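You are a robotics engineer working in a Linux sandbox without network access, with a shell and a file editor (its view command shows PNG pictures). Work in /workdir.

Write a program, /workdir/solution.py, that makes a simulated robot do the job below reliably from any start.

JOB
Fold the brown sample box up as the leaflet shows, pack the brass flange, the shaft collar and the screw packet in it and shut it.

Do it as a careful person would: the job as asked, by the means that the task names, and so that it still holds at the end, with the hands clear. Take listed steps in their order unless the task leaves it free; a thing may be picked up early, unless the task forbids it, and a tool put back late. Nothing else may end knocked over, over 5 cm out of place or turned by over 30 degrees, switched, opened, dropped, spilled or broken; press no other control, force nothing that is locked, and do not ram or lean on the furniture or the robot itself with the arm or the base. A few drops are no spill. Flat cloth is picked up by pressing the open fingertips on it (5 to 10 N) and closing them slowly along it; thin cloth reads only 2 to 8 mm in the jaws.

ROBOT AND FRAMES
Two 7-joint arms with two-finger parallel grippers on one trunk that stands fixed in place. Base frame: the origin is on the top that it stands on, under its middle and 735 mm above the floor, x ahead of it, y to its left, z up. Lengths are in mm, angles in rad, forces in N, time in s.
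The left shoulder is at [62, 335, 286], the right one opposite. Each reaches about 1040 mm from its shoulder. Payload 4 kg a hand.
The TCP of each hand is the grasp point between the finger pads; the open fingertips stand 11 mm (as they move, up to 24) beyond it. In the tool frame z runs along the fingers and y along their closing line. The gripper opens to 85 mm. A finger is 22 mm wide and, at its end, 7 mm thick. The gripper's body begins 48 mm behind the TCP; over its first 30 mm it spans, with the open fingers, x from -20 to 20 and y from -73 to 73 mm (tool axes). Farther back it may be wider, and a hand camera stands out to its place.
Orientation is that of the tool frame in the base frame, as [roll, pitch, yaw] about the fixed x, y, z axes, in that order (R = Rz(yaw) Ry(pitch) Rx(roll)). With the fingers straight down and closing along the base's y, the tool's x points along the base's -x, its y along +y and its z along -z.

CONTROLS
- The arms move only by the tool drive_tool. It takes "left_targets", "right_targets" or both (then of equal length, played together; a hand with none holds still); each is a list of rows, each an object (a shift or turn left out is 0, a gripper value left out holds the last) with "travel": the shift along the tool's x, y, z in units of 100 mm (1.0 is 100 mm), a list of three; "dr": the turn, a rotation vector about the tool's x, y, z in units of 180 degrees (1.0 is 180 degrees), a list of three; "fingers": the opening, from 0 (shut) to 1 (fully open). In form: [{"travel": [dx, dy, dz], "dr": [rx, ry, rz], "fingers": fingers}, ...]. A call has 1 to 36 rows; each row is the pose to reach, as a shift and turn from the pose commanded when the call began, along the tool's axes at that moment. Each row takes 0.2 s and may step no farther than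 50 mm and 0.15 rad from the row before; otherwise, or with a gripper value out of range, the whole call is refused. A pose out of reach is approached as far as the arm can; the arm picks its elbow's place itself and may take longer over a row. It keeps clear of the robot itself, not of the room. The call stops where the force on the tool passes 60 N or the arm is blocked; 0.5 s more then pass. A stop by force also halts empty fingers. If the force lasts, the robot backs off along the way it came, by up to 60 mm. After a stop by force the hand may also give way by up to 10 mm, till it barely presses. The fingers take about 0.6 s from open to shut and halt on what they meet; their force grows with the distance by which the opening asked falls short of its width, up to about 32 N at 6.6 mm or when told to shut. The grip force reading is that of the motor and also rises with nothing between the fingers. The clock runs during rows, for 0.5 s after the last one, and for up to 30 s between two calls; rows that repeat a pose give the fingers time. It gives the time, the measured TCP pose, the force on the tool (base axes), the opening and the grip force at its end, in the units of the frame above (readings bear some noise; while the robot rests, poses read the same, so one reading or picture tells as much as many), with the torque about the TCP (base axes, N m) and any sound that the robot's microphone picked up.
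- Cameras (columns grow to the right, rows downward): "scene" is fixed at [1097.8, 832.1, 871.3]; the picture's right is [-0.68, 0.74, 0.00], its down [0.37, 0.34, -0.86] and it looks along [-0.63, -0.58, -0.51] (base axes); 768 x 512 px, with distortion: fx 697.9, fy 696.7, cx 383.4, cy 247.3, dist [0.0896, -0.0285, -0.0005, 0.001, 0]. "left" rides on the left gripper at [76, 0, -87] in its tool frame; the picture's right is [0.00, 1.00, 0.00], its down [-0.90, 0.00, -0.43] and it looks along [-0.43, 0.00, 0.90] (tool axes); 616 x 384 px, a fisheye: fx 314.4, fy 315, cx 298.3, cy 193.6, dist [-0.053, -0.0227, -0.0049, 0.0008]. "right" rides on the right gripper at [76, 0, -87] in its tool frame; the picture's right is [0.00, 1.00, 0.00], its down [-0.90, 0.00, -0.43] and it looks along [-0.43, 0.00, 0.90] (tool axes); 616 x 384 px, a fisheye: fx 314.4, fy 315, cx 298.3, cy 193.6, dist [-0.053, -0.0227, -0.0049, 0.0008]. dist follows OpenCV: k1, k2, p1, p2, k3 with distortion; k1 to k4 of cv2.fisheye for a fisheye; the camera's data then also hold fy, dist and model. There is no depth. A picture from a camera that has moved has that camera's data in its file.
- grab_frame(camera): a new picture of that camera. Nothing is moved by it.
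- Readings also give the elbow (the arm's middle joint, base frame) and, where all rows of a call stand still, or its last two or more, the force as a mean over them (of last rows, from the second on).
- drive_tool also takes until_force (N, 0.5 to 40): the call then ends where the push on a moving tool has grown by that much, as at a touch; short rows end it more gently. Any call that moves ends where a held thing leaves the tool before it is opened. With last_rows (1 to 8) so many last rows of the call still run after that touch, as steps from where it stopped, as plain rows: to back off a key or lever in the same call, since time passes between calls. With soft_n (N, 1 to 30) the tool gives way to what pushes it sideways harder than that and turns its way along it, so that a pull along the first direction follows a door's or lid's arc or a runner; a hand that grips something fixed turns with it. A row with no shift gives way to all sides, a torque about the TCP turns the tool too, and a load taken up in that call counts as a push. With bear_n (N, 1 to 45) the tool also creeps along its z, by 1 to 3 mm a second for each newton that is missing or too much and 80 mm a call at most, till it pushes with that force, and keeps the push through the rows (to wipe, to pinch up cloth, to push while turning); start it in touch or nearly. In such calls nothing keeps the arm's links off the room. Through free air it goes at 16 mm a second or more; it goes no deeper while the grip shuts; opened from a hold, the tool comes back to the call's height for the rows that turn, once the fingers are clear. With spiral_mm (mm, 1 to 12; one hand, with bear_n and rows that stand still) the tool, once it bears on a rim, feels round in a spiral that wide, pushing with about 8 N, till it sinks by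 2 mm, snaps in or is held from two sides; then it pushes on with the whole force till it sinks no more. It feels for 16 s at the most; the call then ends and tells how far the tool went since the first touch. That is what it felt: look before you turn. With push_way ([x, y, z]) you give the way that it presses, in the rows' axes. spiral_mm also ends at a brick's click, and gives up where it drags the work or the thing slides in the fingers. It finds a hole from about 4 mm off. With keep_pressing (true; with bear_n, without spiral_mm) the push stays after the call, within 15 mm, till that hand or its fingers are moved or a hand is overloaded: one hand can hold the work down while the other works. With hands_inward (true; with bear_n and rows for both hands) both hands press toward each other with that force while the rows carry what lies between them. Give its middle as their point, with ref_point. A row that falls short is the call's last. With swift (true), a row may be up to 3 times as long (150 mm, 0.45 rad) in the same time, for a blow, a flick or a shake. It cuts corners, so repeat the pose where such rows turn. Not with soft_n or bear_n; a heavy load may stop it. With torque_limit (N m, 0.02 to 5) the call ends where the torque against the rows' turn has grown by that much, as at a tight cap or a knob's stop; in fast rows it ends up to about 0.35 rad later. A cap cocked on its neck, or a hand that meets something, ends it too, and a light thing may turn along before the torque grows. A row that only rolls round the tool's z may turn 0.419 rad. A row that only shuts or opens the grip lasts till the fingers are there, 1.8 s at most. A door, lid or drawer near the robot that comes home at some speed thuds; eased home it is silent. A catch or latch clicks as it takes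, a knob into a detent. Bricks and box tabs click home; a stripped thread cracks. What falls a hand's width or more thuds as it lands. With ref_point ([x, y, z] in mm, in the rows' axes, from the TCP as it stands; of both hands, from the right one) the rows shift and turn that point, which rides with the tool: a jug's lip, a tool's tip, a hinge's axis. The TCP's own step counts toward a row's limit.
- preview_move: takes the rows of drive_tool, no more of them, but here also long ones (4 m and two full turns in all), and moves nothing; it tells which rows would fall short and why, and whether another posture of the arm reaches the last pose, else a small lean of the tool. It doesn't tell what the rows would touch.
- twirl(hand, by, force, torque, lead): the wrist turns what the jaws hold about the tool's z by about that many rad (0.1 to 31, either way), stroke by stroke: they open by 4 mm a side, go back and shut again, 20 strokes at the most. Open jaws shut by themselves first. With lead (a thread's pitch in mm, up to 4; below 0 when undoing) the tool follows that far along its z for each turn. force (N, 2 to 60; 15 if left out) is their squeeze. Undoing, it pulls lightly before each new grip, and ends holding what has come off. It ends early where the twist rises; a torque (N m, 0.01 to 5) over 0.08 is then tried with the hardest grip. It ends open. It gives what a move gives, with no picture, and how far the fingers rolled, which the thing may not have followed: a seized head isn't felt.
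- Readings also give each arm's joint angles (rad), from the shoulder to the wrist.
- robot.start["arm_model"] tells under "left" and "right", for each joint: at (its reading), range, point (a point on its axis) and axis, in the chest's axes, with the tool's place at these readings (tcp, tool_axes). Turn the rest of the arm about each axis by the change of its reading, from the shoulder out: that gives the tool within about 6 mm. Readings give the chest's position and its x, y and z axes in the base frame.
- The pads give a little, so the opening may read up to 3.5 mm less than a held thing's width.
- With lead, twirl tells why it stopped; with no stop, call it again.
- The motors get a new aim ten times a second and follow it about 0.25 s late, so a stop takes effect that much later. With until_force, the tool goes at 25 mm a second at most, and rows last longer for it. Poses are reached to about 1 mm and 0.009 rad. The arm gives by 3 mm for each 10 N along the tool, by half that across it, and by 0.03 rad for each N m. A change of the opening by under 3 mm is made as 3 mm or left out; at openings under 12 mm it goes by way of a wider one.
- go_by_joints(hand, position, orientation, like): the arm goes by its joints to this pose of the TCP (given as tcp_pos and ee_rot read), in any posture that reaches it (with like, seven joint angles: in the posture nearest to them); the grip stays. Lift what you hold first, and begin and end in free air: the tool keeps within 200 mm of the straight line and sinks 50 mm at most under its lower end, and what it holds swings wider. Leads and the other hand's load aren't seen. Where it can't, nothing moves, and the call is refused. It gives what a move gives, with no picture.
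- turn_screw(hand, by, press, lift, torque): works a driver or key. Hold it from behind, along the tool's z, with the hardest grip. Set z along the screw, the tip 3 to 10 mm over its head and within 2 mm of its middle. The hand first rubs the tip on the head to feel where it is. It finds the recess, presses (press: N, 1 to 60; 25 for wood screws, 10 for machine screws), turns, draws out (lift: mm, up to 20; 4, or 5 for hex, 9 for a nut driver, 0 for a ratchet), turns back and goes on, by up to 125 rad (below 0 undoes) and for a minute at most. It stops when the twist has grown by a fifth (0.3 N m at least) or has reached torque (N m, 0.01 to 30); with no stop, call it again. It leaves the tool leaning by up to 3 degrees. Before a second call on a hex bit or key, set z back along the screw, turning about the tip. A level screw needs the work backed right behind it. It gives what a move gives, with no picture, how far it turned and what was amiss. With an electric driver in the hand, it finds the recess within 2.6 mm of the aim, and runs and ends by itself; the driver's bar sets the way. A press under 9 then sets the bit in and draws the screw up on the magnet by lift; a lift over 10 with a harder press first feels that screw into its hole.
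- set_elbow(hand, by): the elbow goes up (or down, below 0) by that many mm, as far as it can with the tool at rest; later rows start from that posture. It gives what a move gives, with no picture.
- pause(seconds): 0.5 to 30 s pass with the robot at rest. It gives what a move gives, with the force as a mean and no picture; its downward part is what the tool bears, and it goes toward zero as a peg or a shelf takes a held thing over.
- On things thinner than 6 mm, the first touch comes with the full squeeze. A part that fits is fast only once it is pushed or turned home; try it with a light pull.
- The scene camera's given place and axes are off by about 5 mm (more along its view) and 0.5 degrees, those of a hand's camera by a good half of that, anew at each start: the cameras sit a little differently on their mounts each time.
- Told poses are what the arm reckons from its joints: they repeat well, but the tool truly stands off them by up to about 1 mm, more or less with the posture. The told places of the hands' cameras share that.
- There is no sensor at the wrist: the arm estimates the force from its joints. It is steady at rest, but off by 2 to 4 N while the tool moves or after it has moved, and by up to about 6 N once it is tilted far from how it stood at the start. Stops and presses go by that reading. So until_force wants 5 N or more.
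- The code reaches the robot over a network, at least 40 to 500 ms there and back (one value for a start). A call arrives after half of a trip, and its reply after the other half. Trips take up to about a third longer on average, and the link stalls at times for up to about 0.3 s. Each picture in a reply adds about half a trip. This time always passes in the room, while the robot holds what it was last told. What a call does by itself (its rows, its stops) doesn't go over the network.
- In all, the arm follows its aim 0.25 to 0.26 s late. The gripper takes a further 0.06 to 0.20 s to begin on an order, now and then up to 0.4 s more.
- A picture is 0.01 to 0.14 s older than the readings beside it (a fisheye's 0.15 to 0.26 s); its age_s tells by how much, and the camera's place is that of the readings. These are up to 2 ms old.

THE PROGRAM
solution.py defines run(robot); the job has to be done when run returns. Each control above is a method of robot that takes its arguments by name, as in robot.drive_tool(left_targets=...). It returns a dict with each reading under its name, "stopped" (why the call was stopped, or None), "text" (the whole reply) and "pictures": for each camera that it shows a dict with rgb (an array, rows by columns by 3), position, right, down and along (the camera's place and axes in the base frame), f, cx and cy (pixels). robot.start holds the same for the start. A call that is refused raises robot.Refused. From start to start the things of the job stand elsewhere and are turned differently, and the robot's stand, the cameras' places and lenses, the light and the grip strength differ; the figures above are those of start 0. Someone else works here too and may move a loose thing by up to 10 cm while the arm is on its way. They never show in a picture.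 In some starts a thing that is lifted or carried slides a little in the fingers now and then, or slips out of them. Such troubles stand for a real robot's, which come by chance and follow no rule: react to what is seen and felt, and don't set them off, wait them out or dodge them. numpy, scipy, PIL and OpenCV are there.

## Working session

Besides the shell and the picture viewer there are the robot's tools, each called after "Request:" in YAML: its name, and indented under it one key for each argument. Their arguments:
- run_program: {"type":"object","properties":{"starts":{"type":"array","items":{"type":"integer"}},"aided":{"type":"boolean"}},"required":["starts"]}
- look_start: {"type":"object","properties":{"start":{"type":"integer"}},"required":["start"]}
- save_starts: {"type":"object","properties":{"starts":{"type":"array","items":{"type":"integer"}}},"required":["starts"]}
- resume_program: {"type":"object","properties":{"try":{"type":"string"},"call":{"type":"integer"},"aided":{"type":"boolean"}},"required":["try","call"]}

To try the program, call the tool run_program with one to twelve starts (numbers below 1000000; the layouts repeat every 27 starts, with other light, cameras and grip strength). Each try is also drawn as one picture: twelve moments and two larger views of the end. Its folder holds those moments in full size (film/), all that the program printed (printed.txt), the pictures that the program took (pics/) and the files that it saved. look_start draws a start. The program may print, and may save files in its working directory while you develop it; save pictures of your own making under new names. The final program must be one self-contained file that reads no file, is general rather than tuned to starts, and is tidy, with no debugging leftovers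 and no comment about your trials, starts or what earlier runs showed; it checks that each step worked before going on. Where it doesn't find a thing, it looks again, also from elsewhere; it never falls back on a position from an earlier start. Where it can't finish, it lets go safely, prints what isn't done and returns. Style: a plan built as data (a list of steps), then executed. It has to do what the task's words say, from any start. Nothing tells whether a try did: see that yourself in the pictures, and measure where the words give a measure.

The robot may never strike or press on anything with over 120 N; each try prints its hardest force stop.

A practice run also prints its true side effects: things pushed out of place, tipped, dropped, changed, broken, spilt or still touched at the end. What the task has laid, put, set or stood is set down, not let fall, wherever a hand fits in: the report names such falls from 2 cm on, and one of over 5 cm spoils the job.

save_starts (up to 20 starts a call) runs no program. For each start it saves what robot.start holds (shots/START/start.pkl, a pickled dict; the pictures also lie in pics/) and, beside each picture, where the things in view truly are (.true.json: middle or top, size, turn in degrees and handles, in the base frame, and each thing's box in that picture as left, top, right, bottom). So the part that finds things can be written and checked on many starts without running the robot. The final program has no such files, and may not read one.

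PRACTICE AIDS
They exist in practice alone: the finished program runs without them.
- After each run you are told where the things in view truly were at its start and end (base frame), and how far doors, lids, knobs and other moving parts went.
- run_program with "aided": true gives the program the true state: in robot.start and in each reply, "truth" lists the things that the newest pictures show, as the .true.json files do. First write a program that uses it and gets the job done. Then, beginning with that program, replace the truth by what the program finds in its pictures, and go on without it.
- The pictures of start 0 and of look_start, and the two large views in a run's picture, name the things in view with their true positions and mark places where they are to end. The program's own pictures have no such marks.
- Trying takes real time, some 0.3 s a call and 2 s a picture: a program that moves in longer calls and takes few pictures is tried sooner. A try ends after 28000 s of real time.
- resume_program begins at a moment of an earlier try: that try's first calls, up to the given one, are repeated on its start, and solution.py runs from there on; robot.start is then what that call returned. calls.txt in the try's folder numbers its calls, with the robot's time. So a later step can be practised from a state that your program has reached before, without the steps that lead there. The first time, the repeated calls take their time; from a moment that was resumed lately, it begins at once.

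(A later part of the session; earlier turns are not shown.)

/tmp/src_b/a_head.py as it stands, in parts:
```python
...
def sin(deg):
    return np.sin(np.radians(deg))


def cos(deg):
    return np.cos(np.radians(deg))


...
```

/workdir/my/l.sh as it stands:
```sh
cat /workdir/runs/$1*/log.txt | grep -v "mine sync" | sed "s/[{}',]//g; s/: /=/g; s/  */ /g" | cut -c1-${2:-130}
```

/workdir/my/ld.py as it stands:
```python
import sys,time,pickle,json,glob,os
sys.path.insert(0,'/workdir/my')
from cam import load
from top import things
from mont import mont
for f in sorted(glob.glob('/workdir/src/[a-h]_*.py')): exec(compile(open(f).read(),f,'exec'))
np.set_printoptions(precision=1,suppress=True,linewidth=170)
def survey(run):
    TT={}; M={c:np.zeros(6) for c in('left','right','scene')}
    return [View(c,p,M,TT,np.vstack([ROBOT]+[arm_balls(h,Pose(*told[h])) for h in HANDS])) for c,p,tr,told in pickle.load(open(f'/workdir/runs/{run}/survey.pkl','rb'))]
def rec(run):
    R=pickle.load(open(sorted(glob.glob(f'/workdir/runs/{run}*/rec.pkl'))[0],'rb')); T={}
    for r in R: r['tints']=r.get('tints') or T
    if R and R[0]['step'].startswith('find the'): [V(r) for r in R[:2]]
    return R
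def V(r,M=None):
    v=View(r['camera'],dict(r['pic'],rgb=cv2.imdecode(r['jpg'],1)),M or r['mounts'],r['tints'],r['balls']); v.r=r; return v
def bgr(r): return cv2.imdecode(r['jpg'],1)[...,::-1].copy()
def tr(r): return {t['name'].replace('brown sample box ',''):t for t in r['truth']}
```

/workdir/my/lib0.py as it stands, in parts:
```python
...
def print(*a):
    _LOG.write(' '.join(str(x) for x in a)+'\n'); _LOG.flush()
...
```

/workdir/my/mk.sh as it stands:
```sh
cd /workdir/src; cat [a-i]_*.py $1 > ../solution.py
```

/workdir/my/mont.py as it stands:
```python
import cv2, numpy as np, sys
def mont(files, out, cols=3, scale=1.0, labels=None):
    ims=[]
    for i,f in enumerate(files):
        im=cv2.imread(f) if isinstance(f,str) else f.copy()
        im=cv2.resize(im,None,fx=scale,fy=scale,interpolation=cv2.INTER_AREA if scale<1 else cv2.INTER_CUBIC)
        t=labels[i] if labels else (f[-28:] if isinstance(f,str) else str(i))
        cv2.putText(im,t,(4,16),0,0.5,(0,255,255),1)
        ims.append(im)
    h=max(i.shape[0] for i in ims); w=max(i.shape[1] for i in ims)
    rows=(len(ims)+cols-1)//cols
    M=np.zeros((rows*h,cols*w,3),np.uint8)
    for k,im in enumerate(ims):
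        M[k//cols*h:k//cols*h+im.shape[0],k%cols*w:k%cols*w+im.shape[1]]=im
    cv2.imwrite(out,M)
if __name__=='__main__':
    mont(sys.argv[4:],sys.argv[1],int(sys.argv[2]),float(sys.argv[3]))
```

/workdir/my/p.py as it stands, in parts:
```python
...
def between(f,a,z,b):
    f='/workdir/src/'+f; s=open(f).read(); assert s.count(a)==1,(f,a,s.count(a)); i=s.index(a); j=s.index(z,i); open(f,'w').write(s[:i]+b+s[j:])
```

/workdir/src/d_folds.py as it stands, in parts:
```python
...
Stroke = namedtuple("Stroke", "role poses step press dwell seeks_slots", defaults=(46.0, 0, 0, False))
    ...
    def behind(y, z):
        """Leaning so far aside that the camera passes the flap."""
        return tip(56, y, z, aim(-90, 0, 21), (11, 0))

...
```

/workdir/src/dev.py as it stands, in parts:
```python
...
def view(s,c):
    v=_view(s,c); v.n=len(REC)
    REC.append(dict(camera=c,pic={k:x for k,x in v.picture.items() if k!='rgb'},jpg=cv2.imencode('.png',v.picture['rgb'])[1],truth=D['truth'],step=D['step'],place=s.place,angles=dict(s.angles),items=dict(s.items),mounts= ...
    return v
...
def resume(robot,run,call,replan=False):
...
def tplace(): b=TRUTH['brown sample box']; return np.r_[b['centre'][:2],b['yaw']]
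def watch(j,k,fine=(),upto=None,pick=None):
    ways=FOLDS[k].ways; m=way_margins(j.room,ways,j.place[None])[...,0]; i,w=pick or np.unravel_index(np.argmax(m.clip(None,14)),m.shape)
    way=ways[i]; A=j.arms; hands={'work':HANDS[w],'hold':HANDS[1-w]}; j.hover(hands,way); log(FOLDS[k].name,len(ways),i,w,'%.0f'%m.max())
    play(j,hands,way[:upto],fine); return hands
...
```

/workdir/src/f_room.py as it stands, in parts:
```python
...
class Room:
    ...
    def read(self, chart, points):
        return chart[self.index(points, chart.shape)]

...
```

View /workdir/runs/077_start54/film.png

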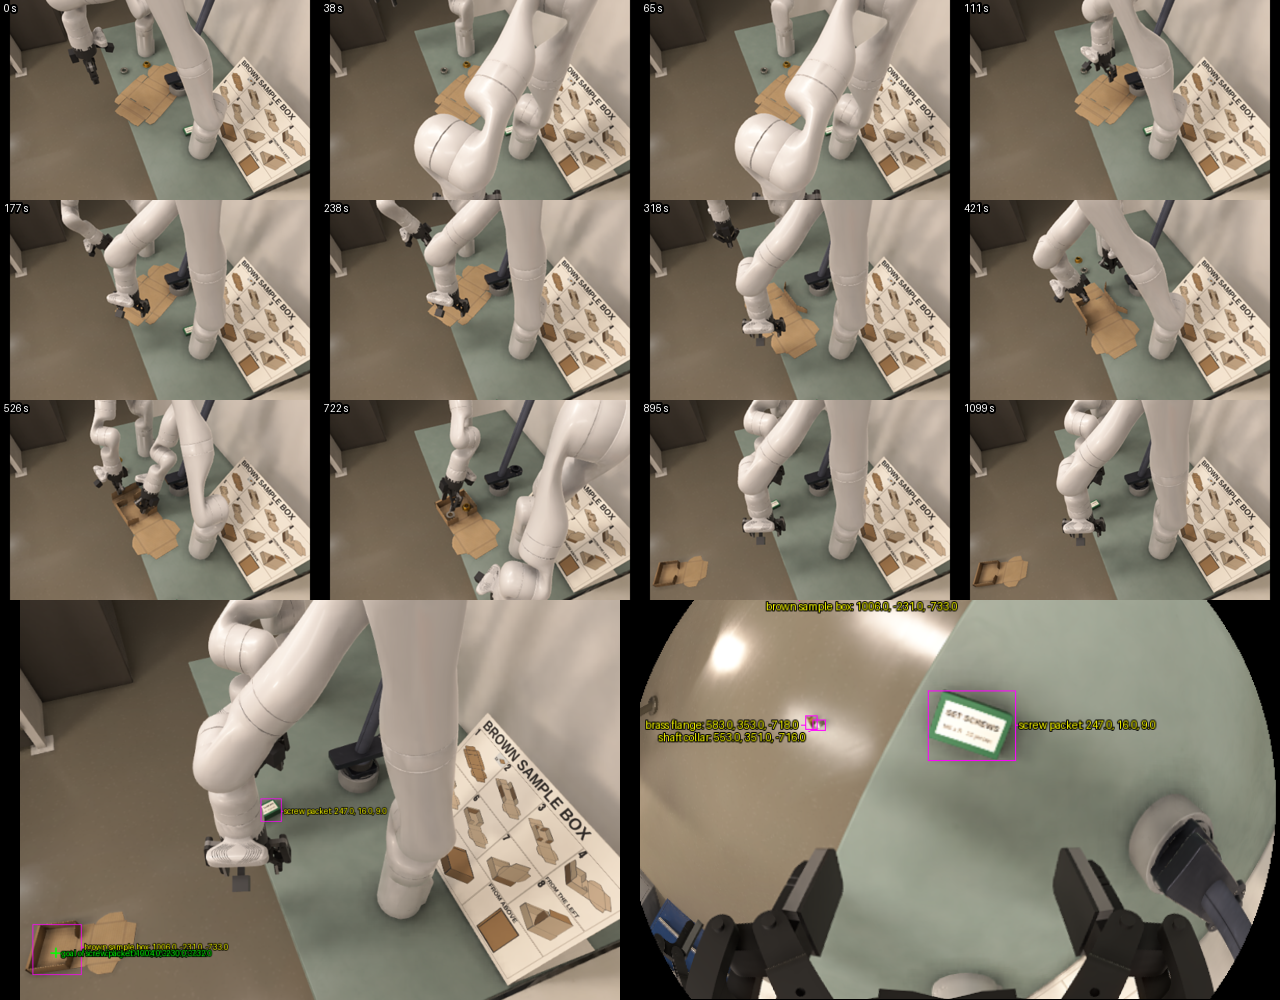

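```bash
cd /workdir; python3 my/ov.py 077_start54 80 83 84 85; sed -n 309,318p runs/077_start54*/calls.txt; python3 - <<'E'
exec(open('/workdir/my/ld.py').read())
R=rec('077_start54')
for i in range(79,87):
    T=tr(R[i]); b=T.get('brown sample box'); print(i,R[i]['camera'],R[i]['call'],b and (b['centre'],b['yaw']), R[i]['pic']['position'])
E
```

```text
309 726.7 s drive_tool
310 727.8 s drive_tool
311 731.4 s drive_tool
312 741.1 s drive_tool
313 741.5 s grab_frame
314 743.8 s drive_tool
315 744.1 s grab_frame
316 747.8 s drive_tool
317 749.4 s drive_tool
318 751.1 s drive_tool
79 left 289 ([240.0, 42.0, 2.0], 11.0) [357.1 302.3 235.8]
80 right 290 ([240.0, 42.0, 2.0], 11.0) [177.6  48.2 168.2]
81 left 293 ([240.0, 42.0, 2.0], 11.0) [204.4 579.3 177.2]
82 left 304 ([240.0, 42.0, 2.0], 11.0) [204.9 578.2 177.8]
83 left 306 ([240.0, 42.0, 2.0], 11.0) [283.4 449.5 204.6]
84 left 313 ([240.0, 42.0, 2.0], 11.0) [ 138.5 -112.5  139.2]
85 left 315 ([536.0, 23.0, -625.0], -127.0) [258.6 -40.  172.9]
86 left 321 ([1006.0, -231.0, -733.0], 75.0) [253.4 176.2 251.4]
```

View /workdir/my/a.png

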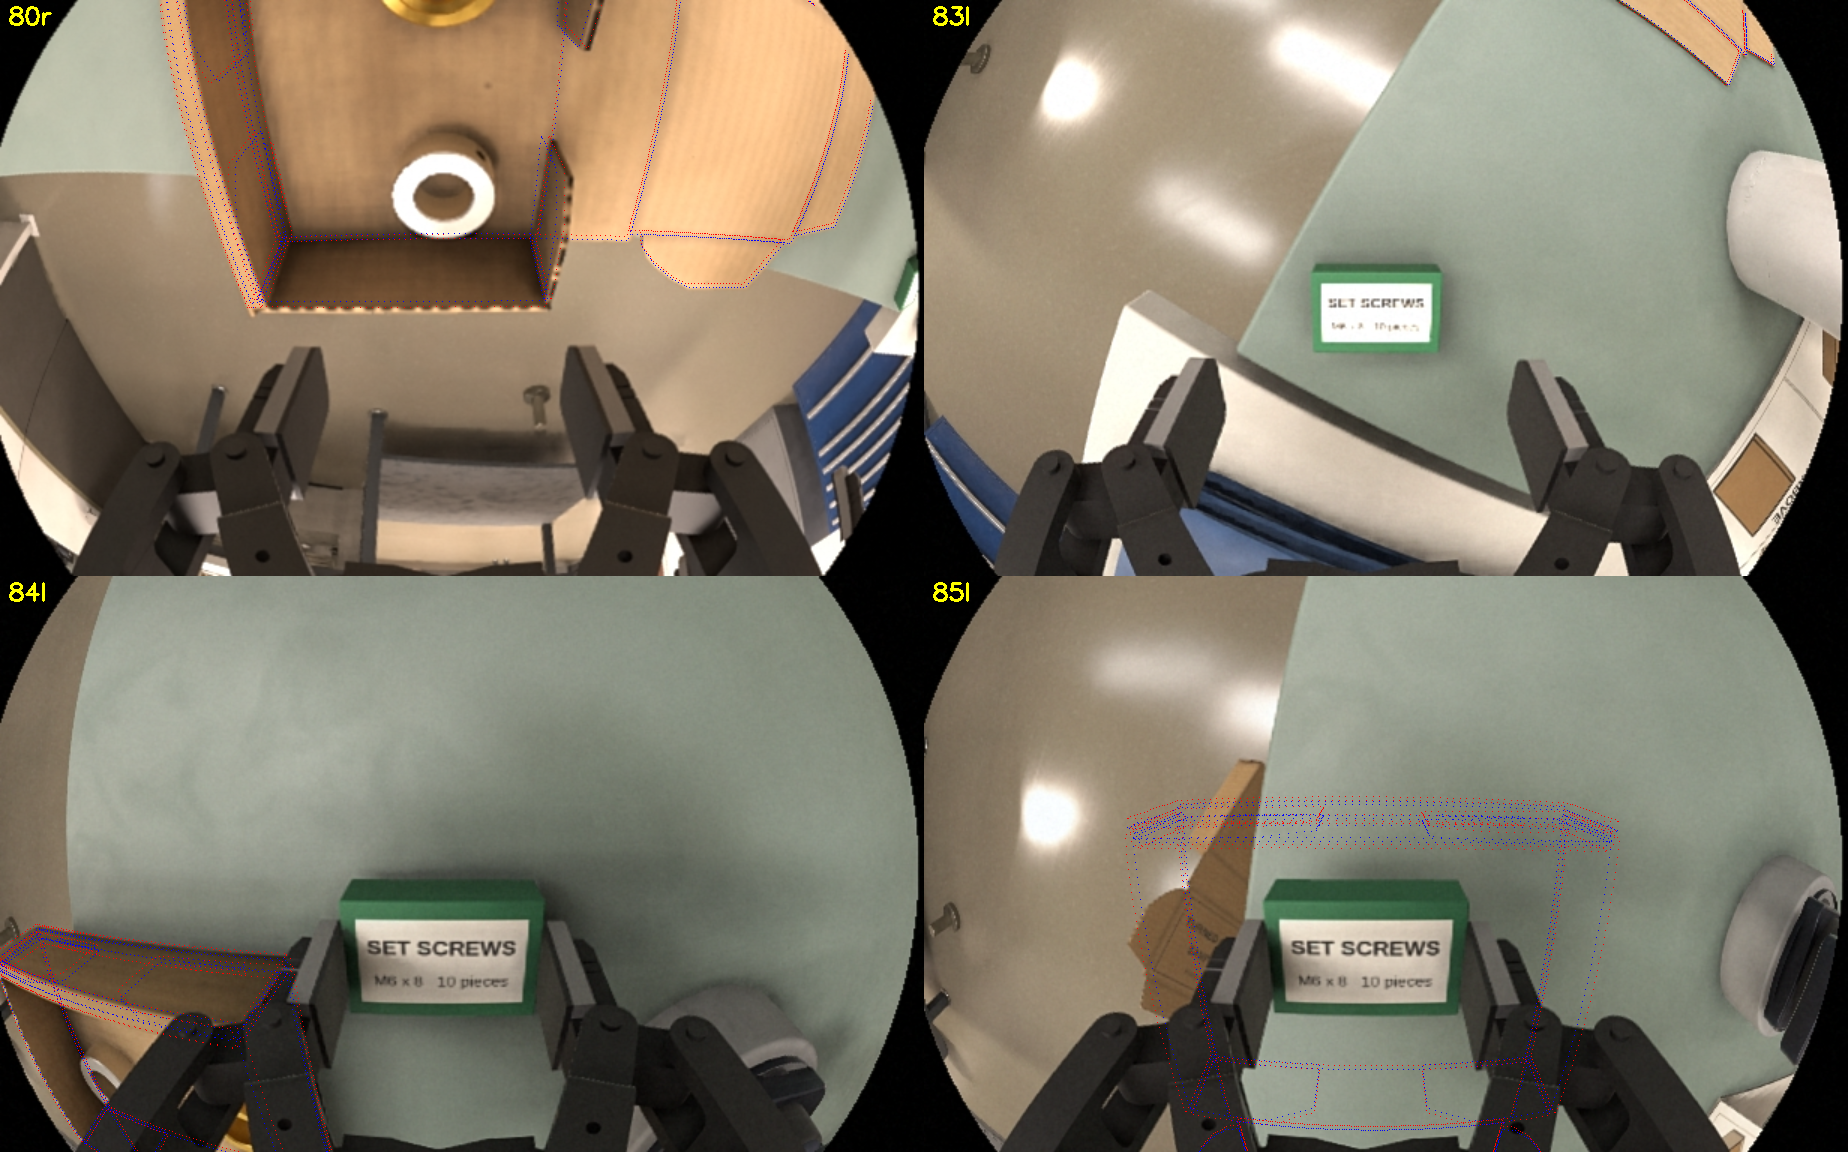

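```bash
cd /workdir; for s in 65 70 56 79 60 72 80; do echo "== $s"; sh my/l.sh 077_start$s 170 | sed -n "/fold the lids crease/,\$p" | grep -v -E "^ (mine|HEARD|grip|JOINTS)" | head -17; done
```

```text
== 65
fold the lids crease [call 408 t=906 real=1165]
 way 408 0 right margin 15
 loc 413 v106 [ 261.2 159.7 -180.4] err [ 1.2 -0.3 -0.4] moved 2.9 182/3/0.30
 loc 423 v109 [ 260.9 160.2 -180.5] err [-0.1 -0.8 -0.5] moved 0.7 182/0/0.33 182/0/0.33
 true rfe=89 rs=91 rbe=88 fw=89 wt=93 iw=86 rlw=92 lfe=89 ls=90 lbe=87 l=53 llw=91 lf=70 
fold the lid [call 423 t=947 real=1227]
 way 423 0 right margin 15
 loc 428 v111 [ 261.2 160.1 -180.5] err [ 0.2 -0.9 -0.5] moved 0.3 179/0/0.32
 true rfe=89 rs=91 rbe=88 fw=89 wt=92 iw=86 bw=27 rlw=90 lfe=89 ls=90 lbe=88 l=48 llw=87 lf=70 
 TROUBLE 475 the box is not to be seen
 loc 497 v128 [ 281.2 251.6 -201. ] err [-0.8 0.6 -0. ] moved 106.7 31/129/3.61 34/165/2.14 44/106/1.06 40/123/1.30 24/95/2.44 57/113/1.10 75/46/1.34 109/111/1.34 51/63/1
fold the lid [call 497 t=1133 real=1472]
 slide 497 right -76 n=4 -> [ 260. 180. -180.]
 loc 501 v129 [ 279.9 251.2 -201.2] err [-2.1 0.2 -0.2] moved 1.3 141/1/0.42
 loc 514 v131 [ 259.6 182.4 -179.8] err [0.6 1.4 0.2] moved 2.4 257/12/0.44
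 way 514 0 right margin 15
 loc 519 v133 [ 260.2 180.7 -180.3] err [ 1.2 -0.3 -0.3] moved 2.1 134/2/0.47
== 70
fold the lids crease [call 401 t=804 real=1062]
 way 401 0 right margin 15
 loc 405 v104 [ 258.7 160.1 -180.2] err [-0.3 -0.9 -0.2] moved 0.9 177/2/0.29
 loc 415 v107 [ 258.1 160. -180.4] err [-0.9 -2. -0.4] moved 0.8 183/2/0.35 182/2/0.35
 true iw=85 wt=93 fw=89 rfe=89 lfe=89 rs=90 ls=89 rbe=87 lbe=86 l=45 llw=89 lf=68 rlw=90 
fold the lid [call 415 t=837 real=1121]
 way 415 0 right margin 15
 loc 419 v109 [ 259.1 160.7 -180.7] err [ 0.1 -1.3 -0.7] moved 1.4 183/1/0.33
 true iw=85 wt=93 fw=89 rfe=89 lfe=89 rs=90 ls=89 bw=24 rbe=87 lbe=86 l=45 llw=86 lf=64 rlw=86 
 TROUBLE 465 the box is not to be seen
 loc 533 v138 [ 285.5 246.3 -205. ] err [-1.5 -2.7 1. ] moved 108.2 26/115/2.84 29/152/2.87 39/110/1.46 44/121/1.21 27/101/1.82 59/119/2.79 39/59/1.45 149/100/0.89 60/56/
fold the lid [call 533 t=1089 real=1406]
 slide 533 right -76 n=5 -> [ 260. 180. -180.]
 loc 536 v139 [ 287.7 251.4 -205.3] err [0.7 2.4 0.7] moved 5.6 169/0/0.35
 loc 551 v141 [ 259.4 177.5 -180. ] err [-0.6 -0.5 -0. ] moved 2.6 307/3/0.34
 way 551 0 right margin 15
 loc 556 v143 [ 259.9 176.6 -180.3] err [-0.1 -1.4 -0.3] moved 1.2 131/3/0.43
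== 56
fold the lids crease [call 422 t=921 real=1164]
 way 422 1 right margin 22
 loc 430 v111 [ 120. 119.9 -110.2] err [ 1. -1.1 -0.2] moved 1.3 187/1/0.29
 loc 440 v114 [ 119.5 120.1 -110. ] err [ 0.5 -0.9 -0. ] moved 0.7 183/1/0.31 205/1/0.29
 true llw=90 lbe=86 l=46 lf=69 ls=90 rlw=91 rbe=89 lfe=89 rs=91 fw=89 wt=93 rfe=89 iw=85 
fold the lid [call 440 t=983 real=1260]
 way 440 1 right margin 14
 loc 444 v116 [ 119.7 119.8 -110. ] err [ 0.7 -1.2 -0. ] moved 0.3 190/1/0.31
 SHORT 451 right hand out of reach approached as far as the arm can=row 4 (row 4=the arm would meet the other arm; short by 33.0 mm and 0.0 rad)
 SHORT 454 right hand out of reach approached as far as the arm can=row 1 (row 1=the arm would meet the other arm; short by 24.0 mm and 0.0 rad)
 SHORT 456 right hand out of reach approached as far as the arm can=row 1 (row 1=the arm would meet the other arm; short by 42.0 mm and 0.0 rad)
 SHORT 460 right hand out of reach approached as far as the arm can=row 2 (row 2=the arm would meet the other arm; short by 10.0 mm and 0.0 rad)
 true llw=88 lbe=87 l=44 lf=54 bw=30 ls=90 rlw=88 rbe=89 lfe=89 rs=91 fw=89 wt=92 rfe=89 iw=86 
 TROUBLE 491 the box is not to be seen
 loc 505 v131 [ 35.9 127.6 -89.7] err [-0.1 0.6 0.3] moved 98.3 26/53/1.82 29/45/1.60 18/112/3.78 28/125/4.21 22/117/9.61 28/163/6.82 18/71/2.07 17/104/1.69 87/8/0.91 41/
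fold the lid [call 505 t=1148 real=1502]
 slide 505 right -76 n=4 -> [120. 120. -70.]
== 79
fold the lids crease [call 372 t=855 real=1072]
 way 372 1 left margin 29
 loc 377 v100 [ 240.2 -161.4 0.6] err [ 0.2 1.6 -0.4] moved 1.1 186/0/0.38
 loc 387 v103 [ 240.1 -162. 1.1] err [-0.9 1. 0.1] moved 1.3 188/0/0.35 188/0/0.35
 true rfe=89 rs=90 iw=85 wt=93 fw=89 rbe=88 lfe=89 ls=91 lbe=88 l=46 rlw=92 llw=93 lf=69 
fold the lid [call 387 t=895 real=1118]
 way 387 1 left margin 19
 loc 391 v105 [ 240.7 -161.9 1.2] err [-0.3 1.1 0.2] moved 0.7 172/2/0.36
 loc 421 v112 [ 271. -247.5 26.6] err [ 0. 0.5 -0.4] moved 110.7 16/136/3.00 21/173/3.65 23/75/1.91 22/99/2.36 169/33/0.60 360/2/0.27
 true rfe=89 rs=89 iw=85 wt=93 fw=89 rbe=88 lfe=89 ls=91 lbe=88 bw=29 l=46 rlw=90 llw=92 lf=65 
 TROUBLE 421 the back wall stands at 29 degrees only
 loc 429 v114 [ 271.3 -246.9 26.9] err [ 0.3 1.1 -0.1] moved 1.0 305/0/0.29
fold the lid [call 429 t=1004 real=1271]
 slide 429 right 76 n=5 -> [ 240. -180. 0.]
 loc 431 v115 [ 271. -246.7 26.9] err [-0. 1.3 -0.1] moved 0.4 146/0/0.41
 loc 443 v117 [ 237.6 -183. 0.1] err [-0.4 -0. 0.1] moved 3.9 326/3/0.33
 way 443 1 left margin 27
== 60
fold the lids crease [call 488 t=1155 real=1402]
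 way 488 0 left margin 9
 loc 494 v127 [143.1 100.8 -69.5] err [ 0.1 -0.2 -0.5] moved 1.6 169/0/0.29
 loc 504 v130 [142.7 102. -70. ] err [ 0.7 -0. -0. ] moved 1.9 178/0/0.31 179/0/0.32
 true rfe=89 iw=85 wt=93 fw=89 rs=91 lfe=89 rbe=88 ls=90 lbe=88 l=46 rlw=92 llw=92 lf=70 
fold the lid [call 504 t=1199 real=1468]
 way 504 0 left margin 19
 loc 510 v132 [142.5 101.9 -70. ] err [ 0.5 -0.1 0. ] moved 0.3 177/0/0.33
 STOP 520 drive_tool stopped in row 3 (left hand)=the force on the tool passed its limit at 72 N (the readings
 true rfe=90 iw=85 wt=93 fw=90 rs=91 lfe=90 rbe=88 ls=90 lbe=88 l=46 rlw=92 llw=92 lf=70 
 TROUBLE 520 the left hand was stopped=stopped in row 3 (left hand)=the force on the tool passed its 
 loc 529 v135 [134.9 94.2 -75.8] err [4.9 1.2 0.2] moved 18.0 127/26/0.56 226/17/0.49
fold the lid [call 529 t=1260 real=1544]
 slide 529 right -76 n=2 -> [140. 100. -70.]
 loc 533 v136 [130.4 92.9 -76.5] err [ 0.4 -0.1 -0.5] moved 5.1 125/1/0.44
 loc 547 v138 [141. 100.2 -70.7] err [ 3. 0.2 -0.7] moved 2.0 260/2/0.48
 way 547 0 left margin 19
== 72
fold the lids crease [call 356 t=766 real=1006]
 way 356 0 left margin 16
 loc 362 v96 [117.9 -78.9 -50. ] err [-1.1 2.1 -0. ] moved 1.5 180/2/0.29
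 loc 372 v99 [117.5 -78.9 -50.4] err [-1.5 2.1 -0.4] moved 1.0 167/1/0.35 170/1/0.34
 true llw=91 lbe=87 l=43 lf=68 ls=91 lfe=89 rlw=90 rbe=86 rs=90 rfe=89 fw=89 wt=93 iw=86 
fold the lid [call 372 t=805 real=1057]
 way 372 0 left margin 14
 loc 377 v101 [117.2 -78.7 -50.3] err [-1.8 2.3 -0.3] moved 0.4 179/1/0.34
 loc 396 v104 [117. -79.7 -54.8] err [-2. 2.3 0.2] moved 11.3 230/3/0.36 244/5/0.37
 true llw=88 lbe=87 l=93 lf=86 ls=91 lfe=89 rlw=89 rbe=86 rs=91 rfe=89 fw=89 wt=93 iw=86 
take the hands away [call 396 t=870 real=1164]
== 80
fold the lids crease [call 359 t=803 real=1039]
 way 359 0 left margin 16
 loc 365 v98 [121.1 -80.7 -49.8] err [0.1 0.3 0.2] moved 1.8 176/2/0.32
 loc 375 v101 [120.2 -80.8 -50.3] err [ 0.2 0.2 -0.3] moved 1.4 194/1/0.31 176/1/0.32
 true lbe=87 llw=92 ls=91 l=44 lf=71 lfe=89 rlw=90 fw=89 rbe=87 rs=90 wt=94 rfe=89 iw=84 
fold the lid [call 375 t=840 real=1096]
 way 375 0 left margin 8
 loc 381 v103 [120.3 -80.6 -50.2] err [ 0.3 0.4 -0.2] moved 0.2 181/1/0.33
 loc 400 v106 [120.9 -79.6 -52.9] err [-0.1 1.4 0.1] moved 6.6 243/5/0.37 244/5/0.36
 true lbe=87 llw=89 ls=91 l=92 lf=86 lfe=89 rlw=89 fw=89 rbe=89 rs=91 wt=94 rfe=89 iw=85 
take the hands away [call 400 t=906 real=1189]
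```

```bash
cd /workdir; cat > src/x1.py <<'E'

@saving
def run(robot):
    t=robot.start['t']
    name,call=min([(895,('077_start79',387)),(837,('077_start70',415)),(983,('077_start56',440)),(1199,('077_start60',504))],key=lambda o:abs(o[0]-t))[1]
    import glob,os
    name=os.path.basename(glob.glob('/workdir/runs/'+name+'*')[0])
    j,i=resume(robot,name,call)
    j.view('left'); j.place=tplace() if 0 else j.place
    watch(j,12,fine=(2,3))
E
sh my/mk.sh "dev.py x1.py"; ls runs | tail -14
```

```text
075_start40
076_start40
077_start54
077_start56
077_start60
077_start61
077_start65
077_start66
077_start69
077_start70
077_start72
077_start74
077_start79
077_start80
```

Request:
resume_program:
  try: "077_start79"
  call: 387
  aided: true

```text
start 79: the program ran to its end; ended at 990 s after 58 calls; force stops 0; side effects: none; picture: runs/078_start79/film.png
truly, at the start (base frame, mm): brown sample box middle [196.0, -46.0, 2.0], turned 87.0 degrees; brass flange middle [157.0, 131.0, 9.0], turned -106.0 degrees; brown sample box inside top [194.0, -46.0, 3.0], turned 87.0 degrees; shaft collar middle [162.0, -300.0, 9.0], turned 31.0 degrees; screw packet middle [180.0, 217.0, 9.0], turned -47.0 degrees; brown sample box right front ear middle [288.0, 48.0, 2.0], turned to -0.0 degrees (shut 90.0, open 0.0); brown sample box inner wall middle [331.0, -54.0, 2.0], turned to -0.0 degrees (shut 90.0, open 0.0); brown sample box wall top middle [306.0, -52.0, 2.0], turned to -0.0 degrees (shut 90.0, open 0.0); brown sample box left front ear middle [277.0, -150.0, 2.0], turned to -0.0 degrees (shut 90.0, open 0.0); brown sample box front wall middle [280.0, -51.0, 2.0], turned to -0.0 degrees (shut 90.0, open 0.0); brown sample box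 right side middle [202.0, 53.0, 2.0], turned to 0.0 degrees (shut 90.0, open 0.0); brown sample box left side middle [190.0, -145.0, 2.0], turned to -0.0 degrees (shut 90.0, open 0.0); brown sample box right back ear middle [118.0, 58.0, 2.0], turned to 0.0 degrees (shut 90.0, open 0.0)
truly, at the end (base frame, mm): brown sample box middle [275.0, -245.0, 2.0], turned 28.0 degrees; brass flange middle [225.0, -245.0, 12.0], turned -19.0 degrees; brown sample box inside top [274.0, -243.0, 3.0], turned 28.0 degrees; shaft collar middle [303.0, -209.0, 12.0], turned -123.0 degrees; screw packet middle [282.0, -266.0, 12.0], turned -153.0 degrees; brown sample box lid flap middle [235.0, -170.0, 145.0], turned to 69.8 degrees (shut 90.0, open 0.0); brown sample box wall top middle [302.0, -297.0, 46.0], turned to 93.5 degrees (shut 90.0, open 0.0); brown sample box inner wall middle [300.0, -293.0, 24.0], turned to 85.6 degrees (shut 90.0, open 0.0); brown sample box front wall middle [303.0, -300.0, 24.0], turned to 89.4 degrees (shut 90.0, open 0.0); brown sample box lid middle [228.0, -156.0, 83.0], turned to 56.1 degrees (shut 90.0, open 0.0); brown sample box left front ear middle [260.0, -319.0, 23.0], turned to 89.6 degrees (shut 90.0, open 0.0); brown sample box left lid wing middle [173.0, -204.0, 86.0], turned to 93.1 degrees (shut 90.0, open 0.0); brown sample box left side middle [208.0, -280.0, 24.0], turned to 91.5 degrees (shut 90.0, open 0.0); brown sample box right side middle [342.0, -209.0, 24.0], turned to 89.9 degrees (shut 90.0, open 0.0); brown sample box right lid wing middle [299.0, -137.0, 86.0], turned to 91.9 degrees (shut 90.0, open 0.0); brown sample box left back ear middle [203.0, -216.0, 23.0], turned to 88.6 degrees (shut 90.0, open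 0.0)
truly, parts that move: brown sample box right front ear turns from 90 (shut) to 0 (open) degrees: -0 at the start, -59.2 to 165.5 on the way, 89.6 at the end; brown sample box inner wall turns from 90 (shut) to 0 (open) degrees: -0 at the start, -2.9 to 109.4 on the way, 85.6 at the end; brown sample box wall top turns from 90 (shut) to 0 (open) degrees: -0 at the start, -0 to 96.2 on the way, 93.5 at the end; brown sample box left front ear turns from 90 (shut) to 0 (open) degrees: -0 at the start, -61.8 to 164.2 on the way, 89.6 at the end; brown sample box front wall turns from 90 (shut) to 0 (open) degrees: -0 at the start, -0 to 90.8 on the way, 89.4 at the end; brown sample box right side turns from 90 (shut) to 0 (open) degrees: 0 at the start, 0 to 154.6 on the way, 89.9 at the end; brown sample box left side turns from 90 (shut) to 0 (open) degrees: -0 at the start, -0 to 155.4 on the way, 91.5 at the end; brown sample box right back ear turns from 90 (shut) to 0 (open) degrees: 0 at the start, -59.2 to 168.9 on the way, 88.3 at the end
```

```bash
cd /workdir; cat runs/078_start79/log.txt | cut -c1-170
```

```text
lid 2 1 0 19
  pressed [ 31.3 -63.6  46.9] [-1.2, -0.3, 31.3] 
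#394 s1w v1 [-56 227   8] F [-1 -2  0] o0 rfe=90 rs=90 iw=85 wt=94 fw=90 rbe=88 lfe=90 ls=92 lbe=89 l=46 rlw=93 llw=93 lf=70 |=[ 241 -163    1]
#396 s2w v2 [-57 182   7] F [ 1 -2  0] o0 l=59
#398 s2w v3 [-57 152  11] F [-1  0  1] o0 bw=1 l=73
#400 s2w v4 [-57 132  13] F [-1  0 -1] o0 bw=3 l=83 |=[ 242 -163    1]
#402 s2w v5 [-57 121  14] F [-1 -1 -1] o0 bw=4 l=88
#404 s2w v6 [-57 116  21] F [-1  4  0] o0 bw=10 l=86 |=[ 241 -163    1]
#406 s2w v7 [-58 114  27] F [-2  4 -1] o0 bw=14 l=83
#408 s2w v8 [-57 110  35] F [-1  2 -2] o0 lbe=88 bw=20 l=82 |=[ 241 -164    2]
#410 s2w v9 [-56 106  42] F [-1  2 -2] o0 bw=23
#412 s2w v10 [-57 100  47] F [-1  2 -2] o0 bw=26 l=85 |=[ 240 -165    3]
#414 s2w v11 [-58  95  52] F [-4  6  0] o0 lbe=92 bw=33 l=81
#416 s2w v12 [-58  88  56] F [-5  7  3] o0 lbe=99 bw=42 l=76 |=[ 239 -166    4]
#418 s2w v13 [-60  82  59] F [-6 11  7] o0 lbe=115 bw=48 l=72 llw=95 |=[ 239 -167    5]
#420 s2w v14 [-61  78  59] F [-9 15  9] o0 fw=91 lbe=116 bw=50 llw=96 |=[ 239 -169    6]
#423 s3w v15 [-57  73  72] F [-1 -1  0] o0 lbe=89 bw=48 l=70 llw=94 |=[ 240 -169    6]
  mine sync 424 left [-1.5  0.6  0.2] 0.8
#425 s3w v16 [-32  47 102] F [-1  1  3] o0 rfe=91 lfe=91 lbe=102 bw=58 l=65 |=[ 239 -169    6]
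  mine sync 426 left [ 1.1  3.  -0.3] 0.6
#427 s3w v17 [-29  19 124] F [-2  5  3] o0 lbe=108 l=63 rlw=92 llw=93 |=[ 238 -170    8]
  mine sync 428 right [-0.5 -0.  -9. ] 0.6
#429 s4h v18 [ 31 -86  89] F [ 0  0 -1] o0 rfe=90 iw=86 fw=89 lfe=90 lbe=106 llw=94 |=[ 238 -176   11]
#431 s5h v19 [  31 -111   62] F [0 1 1] o0 lbe=105 bw=63
  mine sync 432 left [-0.5 -3.7  2.7] 0.5
#433 s6w v20 [-31   7  81] F [0 3 7] o0 lbe=103 bw=62 llw=93 lf=69 |=[ 250 -211   19]
#435 s7h v21 [ 32 -59  51] F [ 1 -3  2] o0 lbe=89 bw=44 l=68 lf=94 |=[ 263 -226   25]
#437 s8w v22 [-30   7  63] F [-1  3  3] o0 bw=21 l=88 lf=77 |=[ 268 -239   24]
#439 s9h v23 [ 31 -97  98] F [2 0 1] o0 bw=33 l=75 lf=70 |=[ 269 -240   24]
#441 s10w v24 [-30   1  46] F [-1 -1  0] o0 bw=36 l=76 |=[ 274 -244   28]
  mine sync 443 left [ 0.2 -0.1 -2.8] 0.4
#444 s11w v25 [-30   1 167] F [ 0 -1  0] o0 l=56 |=[ 275 -245   28]
```

```bash
cd /workdir; python3 my/ov.py 078_start79 10t 14t 17t 20t
```

```text
(no output)
```

View /workdir/my/a.png

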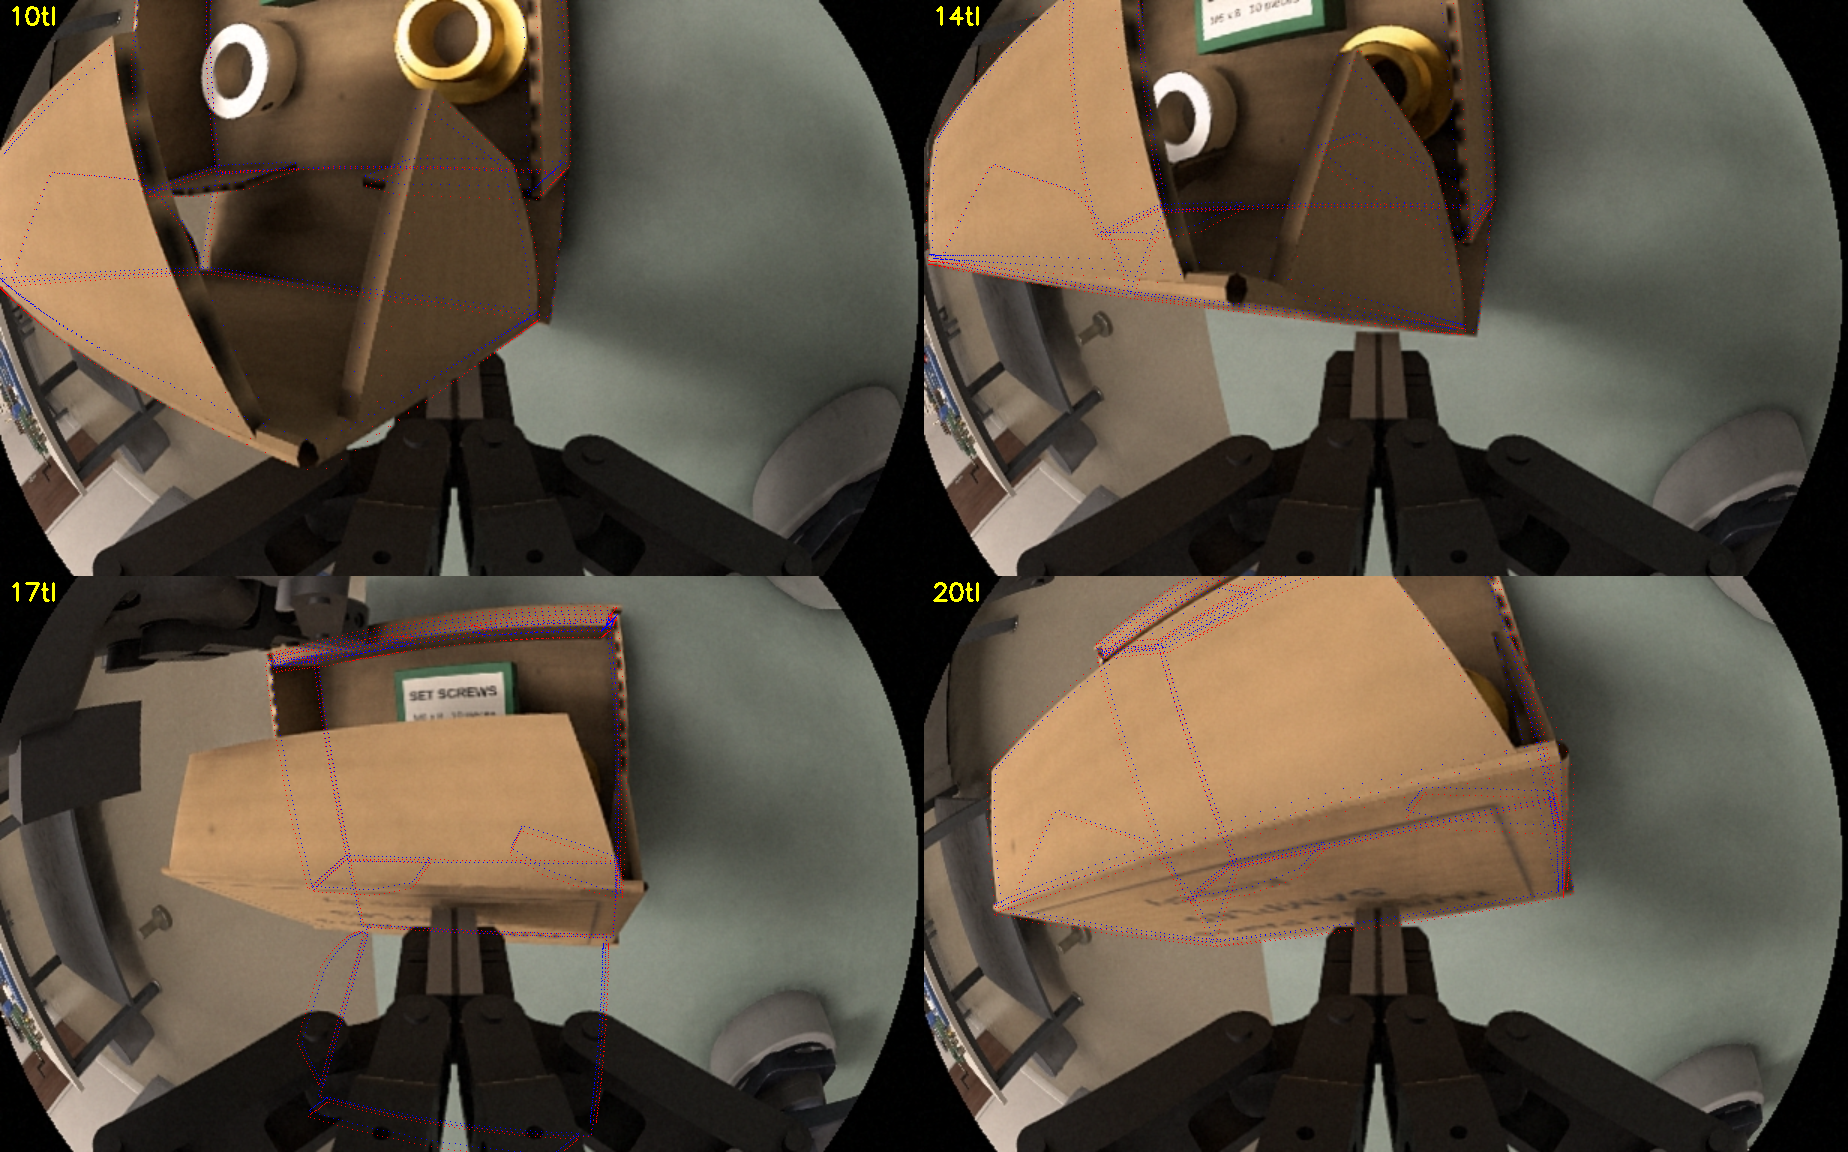

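```bash
cd /workdir; python3 - <<'E'
exec(open('/workdir/my/p.py').read())
between('src/d_folds.py','''    raising = [Stroke("work", [behind(215, z)''','''               Stroke("work", [behind(62, 72)''','''    def under_crease(angle):
        """Pressed against the lid's crease from just below; higher up, the lid would bend instead."""
        return behind(63 + 45 * cos(angle) - np.interp(angle, (25, 50), (6, 2)), max(1.8, 45 * sin(angle) - 3.5))

    raising = [Stroke("work", [behind(215, z) for z in (130, 70, 30, 8)]
                      + [behind(170, 8), behind(130, 6), behind(118, 3), behind(112, 1.8)]),
               Stroke("work", [under_crease(0)], step=3),
               Stroke("work", [under_crease(a) for a in range(10, 91, 5)], dwell=10),
''')
E
cat my/p.py; sed -n '/^def lid_ways/,/^def both/p' src/d_folds.py; sed -i 's/fine=(2,3)/fine=(2,3,4)/' src/x1.py; sh my/mk.sh "dev.py x1.py"
```

```text
def sub(f,a,b):
    f='/workdir/src/'+f; s=open(f).read(); assert s.count(a)==1,(f,a[:60],s.count(a)); open(f,'w').write(s.replace(a,b))
def between(f,a,z,b):
    f='/workdir/src/'+f; s=open(f).read(); assert s.count(a)==1,(f,a,s.count(a)); i=s.index(a); j=s.index(z,i); open(f,'w').write(s[:i]+b+s[j:])
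def lid_ways():
    """Push the back wall up and lower the lid, while the other hand tucks the flap in.

    The flap is left short of square, so that it springs against the front wall and holds the lid.
    """
    def behind(y, z):
        """Leaning so far aside that the camera passes the flap."""
        return tip(56, y, z, aim(-90, 0, 21), (11, 0))

    def on_top(y, z):
        return tip(30, y, z, aim(-90, 0, 15), (11, 0))

    raising = [Stroke("work", [behind(215, z) for z in (130, 70, 30, 8)]),
               Stroke("work", [behind(170, 8), behind(140, 11), behind(120, 14), behind(109, 14)]
                      + [behind(58 + 45 * cos(a), 14 + 45 * sin(a)) for a in range(10, 71, 10)]
                      + [behind(65, 57), behind(60, 57)], dwell=10),
               Stroke("work", [behind(62, 72), on_top(35, 102), on_top(5, 124)])]
    shutting = [Stroke("hold", [on_front_wall(-53, 58), on_front_wall(-75, 100)]),
                Stroke("hold", [on_front_wall(-100, 64)]),
                Stroke("work", [on_top(2, 102), on_top(1, 90), on_top(0, 82), on_top(0, 78)]),
                Stroke("hold", [on_front_wall(-80, 62), on_front_wall(-62, 55), on_front_wall(-48, 53)], step=7),
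                Stroke("work", [on_top(-2, 72), on_top(-4, 64)]),
                Stroke("hold", [on_front_wall(-75, 58), on_front_wall(-85, 100)]),
                Stroke("work", [on_top(-8, 56), on_top(-10, 51), on_top(-10, 48.5)], dwell=20),
                Stroke("work", [on_top(-10, 54), on_top(-10, 64), on_top(-10, 170)], dwell=5)]
    way = tray_held(raising)[:-1] + shutting
    return [way, flipped(way)]


def both_sides(name, ways, angles, least):Traceback (most recent call last):
  File "<stdin>", line 2, in <module>
  File "<string>", line 4, in between
FileNotFoundError: [Errno 2] No such file or directory: '/workdir/src/src/d_folds.py'
```

```bash
cd /workdir; python3 - <<'E'
exec(open('/workdir/my/p.py').read())
between('d_folds.py','''    raising = [Stroke("work", [behind(215, z)''','''               Stroke("work", [behind(62, 72)''','''    def under_crease(angle):
        """Pressed against the lid's crease from just below; higher up, the lid would bend instead."""
        return behind(63 + 45 * cos(angle) - np.interp(angle, (25, 50), (6, 2)), max(1.8, 45 * sin(angle) - 3.5))

    raising = [Stroke("work", [behind(215, z) for z in (130, 70, 30, 8)]
                      + [behind(170, 8), behind(130, 6), behind(118, 3), behind(112, 1.8)]),
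               Stroke("work", [under_crease(0)], step=3),
               Stroke("work", [under_crease(a) for a in range(10, 91, 5)], dwell=10),
''')
E
sh my/mk.sh "dev.py x1.py"; cat > my/true_all.txt <<'E'
E
```

```text
(no output)
```

Request:
resume_program:
  try: "077_start79"
  call: 387
  aided: true

```text
start 79: the program ran to its end; ended at 1000 s after 68 calls; force stops 0; side effects: none; picture: runs/079_start79/film.png
truly, at the start (base frame, mm): brown sample box middle [196.0, -46.0, 2.0], turned 87.0 degrees; brass flange middle [157.0, 131.0, 9.0], turned -106.0 degrees; brown sample box inside top [194.0, -46.0, 3.0], turned 87.0 degrees; shaft collar middle [162.0, -300.0, 9.0], turned 31.0 degrees; screw packet middle [180.0, 217.0, 9.0], turned -47.0 degrees; brown sample box right front ear middle [288.0, 48.0, 2.0], turned to -0.0 degrees (shut 90.0, open 0.0); brown sample box inner wall middle [331.0, -54.0, 2.0], turned to -0.0 degrees (shut 90.0, open 0.0); brown sample box wall top middle [306.0, -52.0, 2.0], turned to -0.0 degrees (shut 90.0, open 0.0); brown sample box left front ear middle [277.0, -150.0, 2.0], turned to -0.0 degrees (shut 90.0, open 0.0); brown sample box front wall middle [280.0, -51.0, 2.0], turned to -0.0 degrees (shut 90.0, open 0.0); brown sample box right side middle [202.0, 53.0, 2.0], turned to 0.0 degrees (shut 90.0, open 0.0); brown sample box left side middle [190.0, -145.0, 2.0], turned to -0.0 degrees (shut 90.0, open 0.0); brown sample box right back ear middle [118.0, 58.0, 2.0], turned to 0.0 degrees (shut 90.0, open 0.0)
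truly, at the end (base frame, mm): brown sample box middle [284.0, -228.0, 2.0], turned 36.0 degrees; brass flange middle [233.0, -235.0, 12.0], turned -13.0 degrees; brown sample box inside top [283.0, -227.0, 3.0], turned 36.0 degrees; shaft collar middle [306.0, -188.0, 12.0], turned -116.0 degrees; screw packet middle [293.0, -247.0, 12.0], turned -146.0 degrees; brown sample box lid flap middle [259.0, -193.0, 145.0], turned to 69.9 degrees (shut 90.0, open 0.0); brown sample box wall top middle [318.0, -276.0, 46.0], turned to 93.6 degrees (shut 90.0, open 0.0); brown sample box left lid wing middle [191.0, -221.0, 88.0], turned to 92.3 degrees (shut 90.0, open 0.0); brown sample box lid middle [239.0, -166.0, 90.0], turned to 57.6 degrees (shut 90.0, open 0.0); brown sample box inner wall middle [316.0, -272.0, 24.0], turned to 85.5 degrees (shut 90.0, open 0.0); brown sample box front wall middle [320.0, -278.0, 24.0], turned to 89.4 degrees (shut 90.0, open 0.0); brown sample box left side middle [222.0, -272.0, 24.0], turned to 91.5 degrees (shut 90.0, open 0.0); brown sample box left back ear middle [209.0, -210.0, 23.0], turned to 88.7 degrees (shut 90.0, open 0.0); brown sample box right lid wing middle [307.0, -137.0, 88.0], turned to 90.0 degrees (shut 90.0, open 0.0); brown sample box right side middle [346.0, -183.0, 24.0], turned to 90.2 degrees (shut 90.0, open 0.0); brown sample box back wall middle [239.0, -166.0, 18.0], turned to 48.0 degrees (shut 90.0, open 0.0)
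truly, parts that move: brown sample box right front ear turns from 90 (shut) to 0 (open) degrees: -0 at the start, -0 to 89.6 on the way, 89.6 at the end; brown sample box inner wall turns from 90 (shut) to 0 (open) degrees: -0 at the start, -0 to 85.5 on the way, 85.5 at the end; brown sample box wall top turns from 90 (shut) to 0 (open) degrees: -0 at the start, -0 to 93.7 on the way, 93.6 at the end; brown sample box left front ear turns from 90 (shut) to 0 (open) degrees: -0 at the start, -0 to 89.6 on the way, 89.6 at the end; brown sample box front wall turns from 90 (shut) to 0 (open) degrees: -0 at the start, -0 to 90.5 on the way, 89.4 at the end; brown sample box right side turns from 90 (shut) to 0 (open) degrees: 0 at the start, 0 to 90.3 on the way, 90.2 at the end; brown sample box left side turns from 90 (shut) to 0 (open) degrees: -0 at the start, -0 to 91.6 on the way, 91.5 at the end; brown sample box right back ear turns from 90 (shut) to 0 (open) degrees: 0 at the start, 0 to 99.1 on the way, 88.3 at the end
```

```bash
cd /workdir; cat runs/079_start79/log.txt | cut -c1-170
```

```text
lid 2 1 0 19
  pressed [ 31.5 -63.3  47. ] [-2.1, -1.4, 29.4] 
#394 s1w v1 [-56 124   1] F [ 1 -1  1] o0 rfe=90 rs=90 iw=85 wt=94 fw=89 rbe=88 lfe=90 ls=92 lbe=89 bw=4 l=88 rlw=93 llw=93 lf=69 |=[ 241 -163    1]
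#396 s2w v2 [-58 117   1] F [-3  7  2] o0 l=92 |=[ 241 -164    1]
#398 s3w v3 [-58 116   3] F [-2  6 -1] o0 fw=90 bw=6 l=90 |=[ 241 -164    2]
#400 s3w v4 [-58 115   6] F [-3  5  0] o0 bw=10 l=86
#402 s3w v5 [-58 114  10] F [-3  6  0] o0 lbe=88 bw=13 l=83
#404 s3w v6 [-58 113  13] F [-4  6 -2] o0 bw=16 l=79 |=[ 241 -165    2]
#406 s3w v7 [-58 111  17] F [-3  4 -1] o0 bw=22 l=74
#408 s3w v8 [-58 110  21] F [-3  5 -3] o0 bw=27 l=68
#410 s3w v9 [-58 108  24] F [-3  3 -3] o0 bw=31 l=64
#412 s3w v10 [-58 105  27] F [-4  2 -2] o0 bw=35 l=62
#414 s3w v11 [-57 103  30] F [-3  2 -1] o0 bw=40 l=61 |=[ 241 -165    3]
#416 s3w v12 [-58 100  32] F [-2  2 -1] o0 bw=46
#418 s3w v13 [-57  96  35] F [-3  3 -2] o0 bw=52 l=59
#420 s3w v14 [-57  93  37] F [-4  4  0] o0 bw=57 l=58
#422 s3w v15 [-57  90  39] F [-4  3  2] o0 bw=62 |=[ 241 -166    3]
#424 s3w v16 [-57  86  41] F [-1  4  3] o0 lbe=89 bw=68
#426 s3w v17 [-57  81  41] F [0 2 1] o0 bw=74
#428 s3w v18 [-57  77  41] F [0 2 0] o0 bw=79
#430 s3w v19 [-57  73  41] F [0 3 2] o0 bw=84 l=57 lf=70
#433 s4w v20 [-57  73  72] F [-1  0  0] o0 bw=61 |=[ 240 -166    3]
  mine sync 434 left [-0.8  0.2  0.8] 0.6
#435 s4w v21 [-31  46 103] F [-1  0  1] o0 bw=63 l=62 rlw=92
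  mine sync 436 left [ 0.6  0.9 -1.1] 0.5
#437 s4w v22 [-29  17 123] F [-1  1  0] o0 rbe=98 lbe=91 l=60 rlw=91 |=[ 240 -166    4]
  mine sync 438 right [ -1.1  -0.4 -10.1] 0.6
#439 s5h v23 [ 31 -86  88] F [1 0 1] o0 fw=89 lbe=89 bw=71
#441 s6h v24 [  32 -111   62] F [1 0 1] o0 
  mine sync 442 left [-0.2 -1.8  4. ] 0.4
#443 s7w v25 [-30   9  82] F [1 2 9] o0 bw=72 llw=92 |=[ 249 -199   15]
#445 s8h v26 [ 32 -59  51] F [ 1 -3  0] o0 bw=62 l=63 lf=103 |=[ 256 -206   21]
#447 s9w v27 [-31   8  68] F [-4  6 15] o0 rlw=90 lf=120 |=[ 262 -213   24]
#449 s10h v28 [ 32 -96  99] F [1 0 0] o0 rbe=89 lf=70 |=[ 266 -219   26]
#451 s11w v29 [-30   1  45] F [-2 -1  3] o0 rbe=88 bw=54 l=64 |=[ 283 -227   36]
  mine sync 453 left [-0.4  0.4 -3.8] 0.3
#454 s12w v30 [-30   2 166] F [ 0 -2 -1] o0 iw=86 bw=48 l=58 |=[ 284 -228   36]
```

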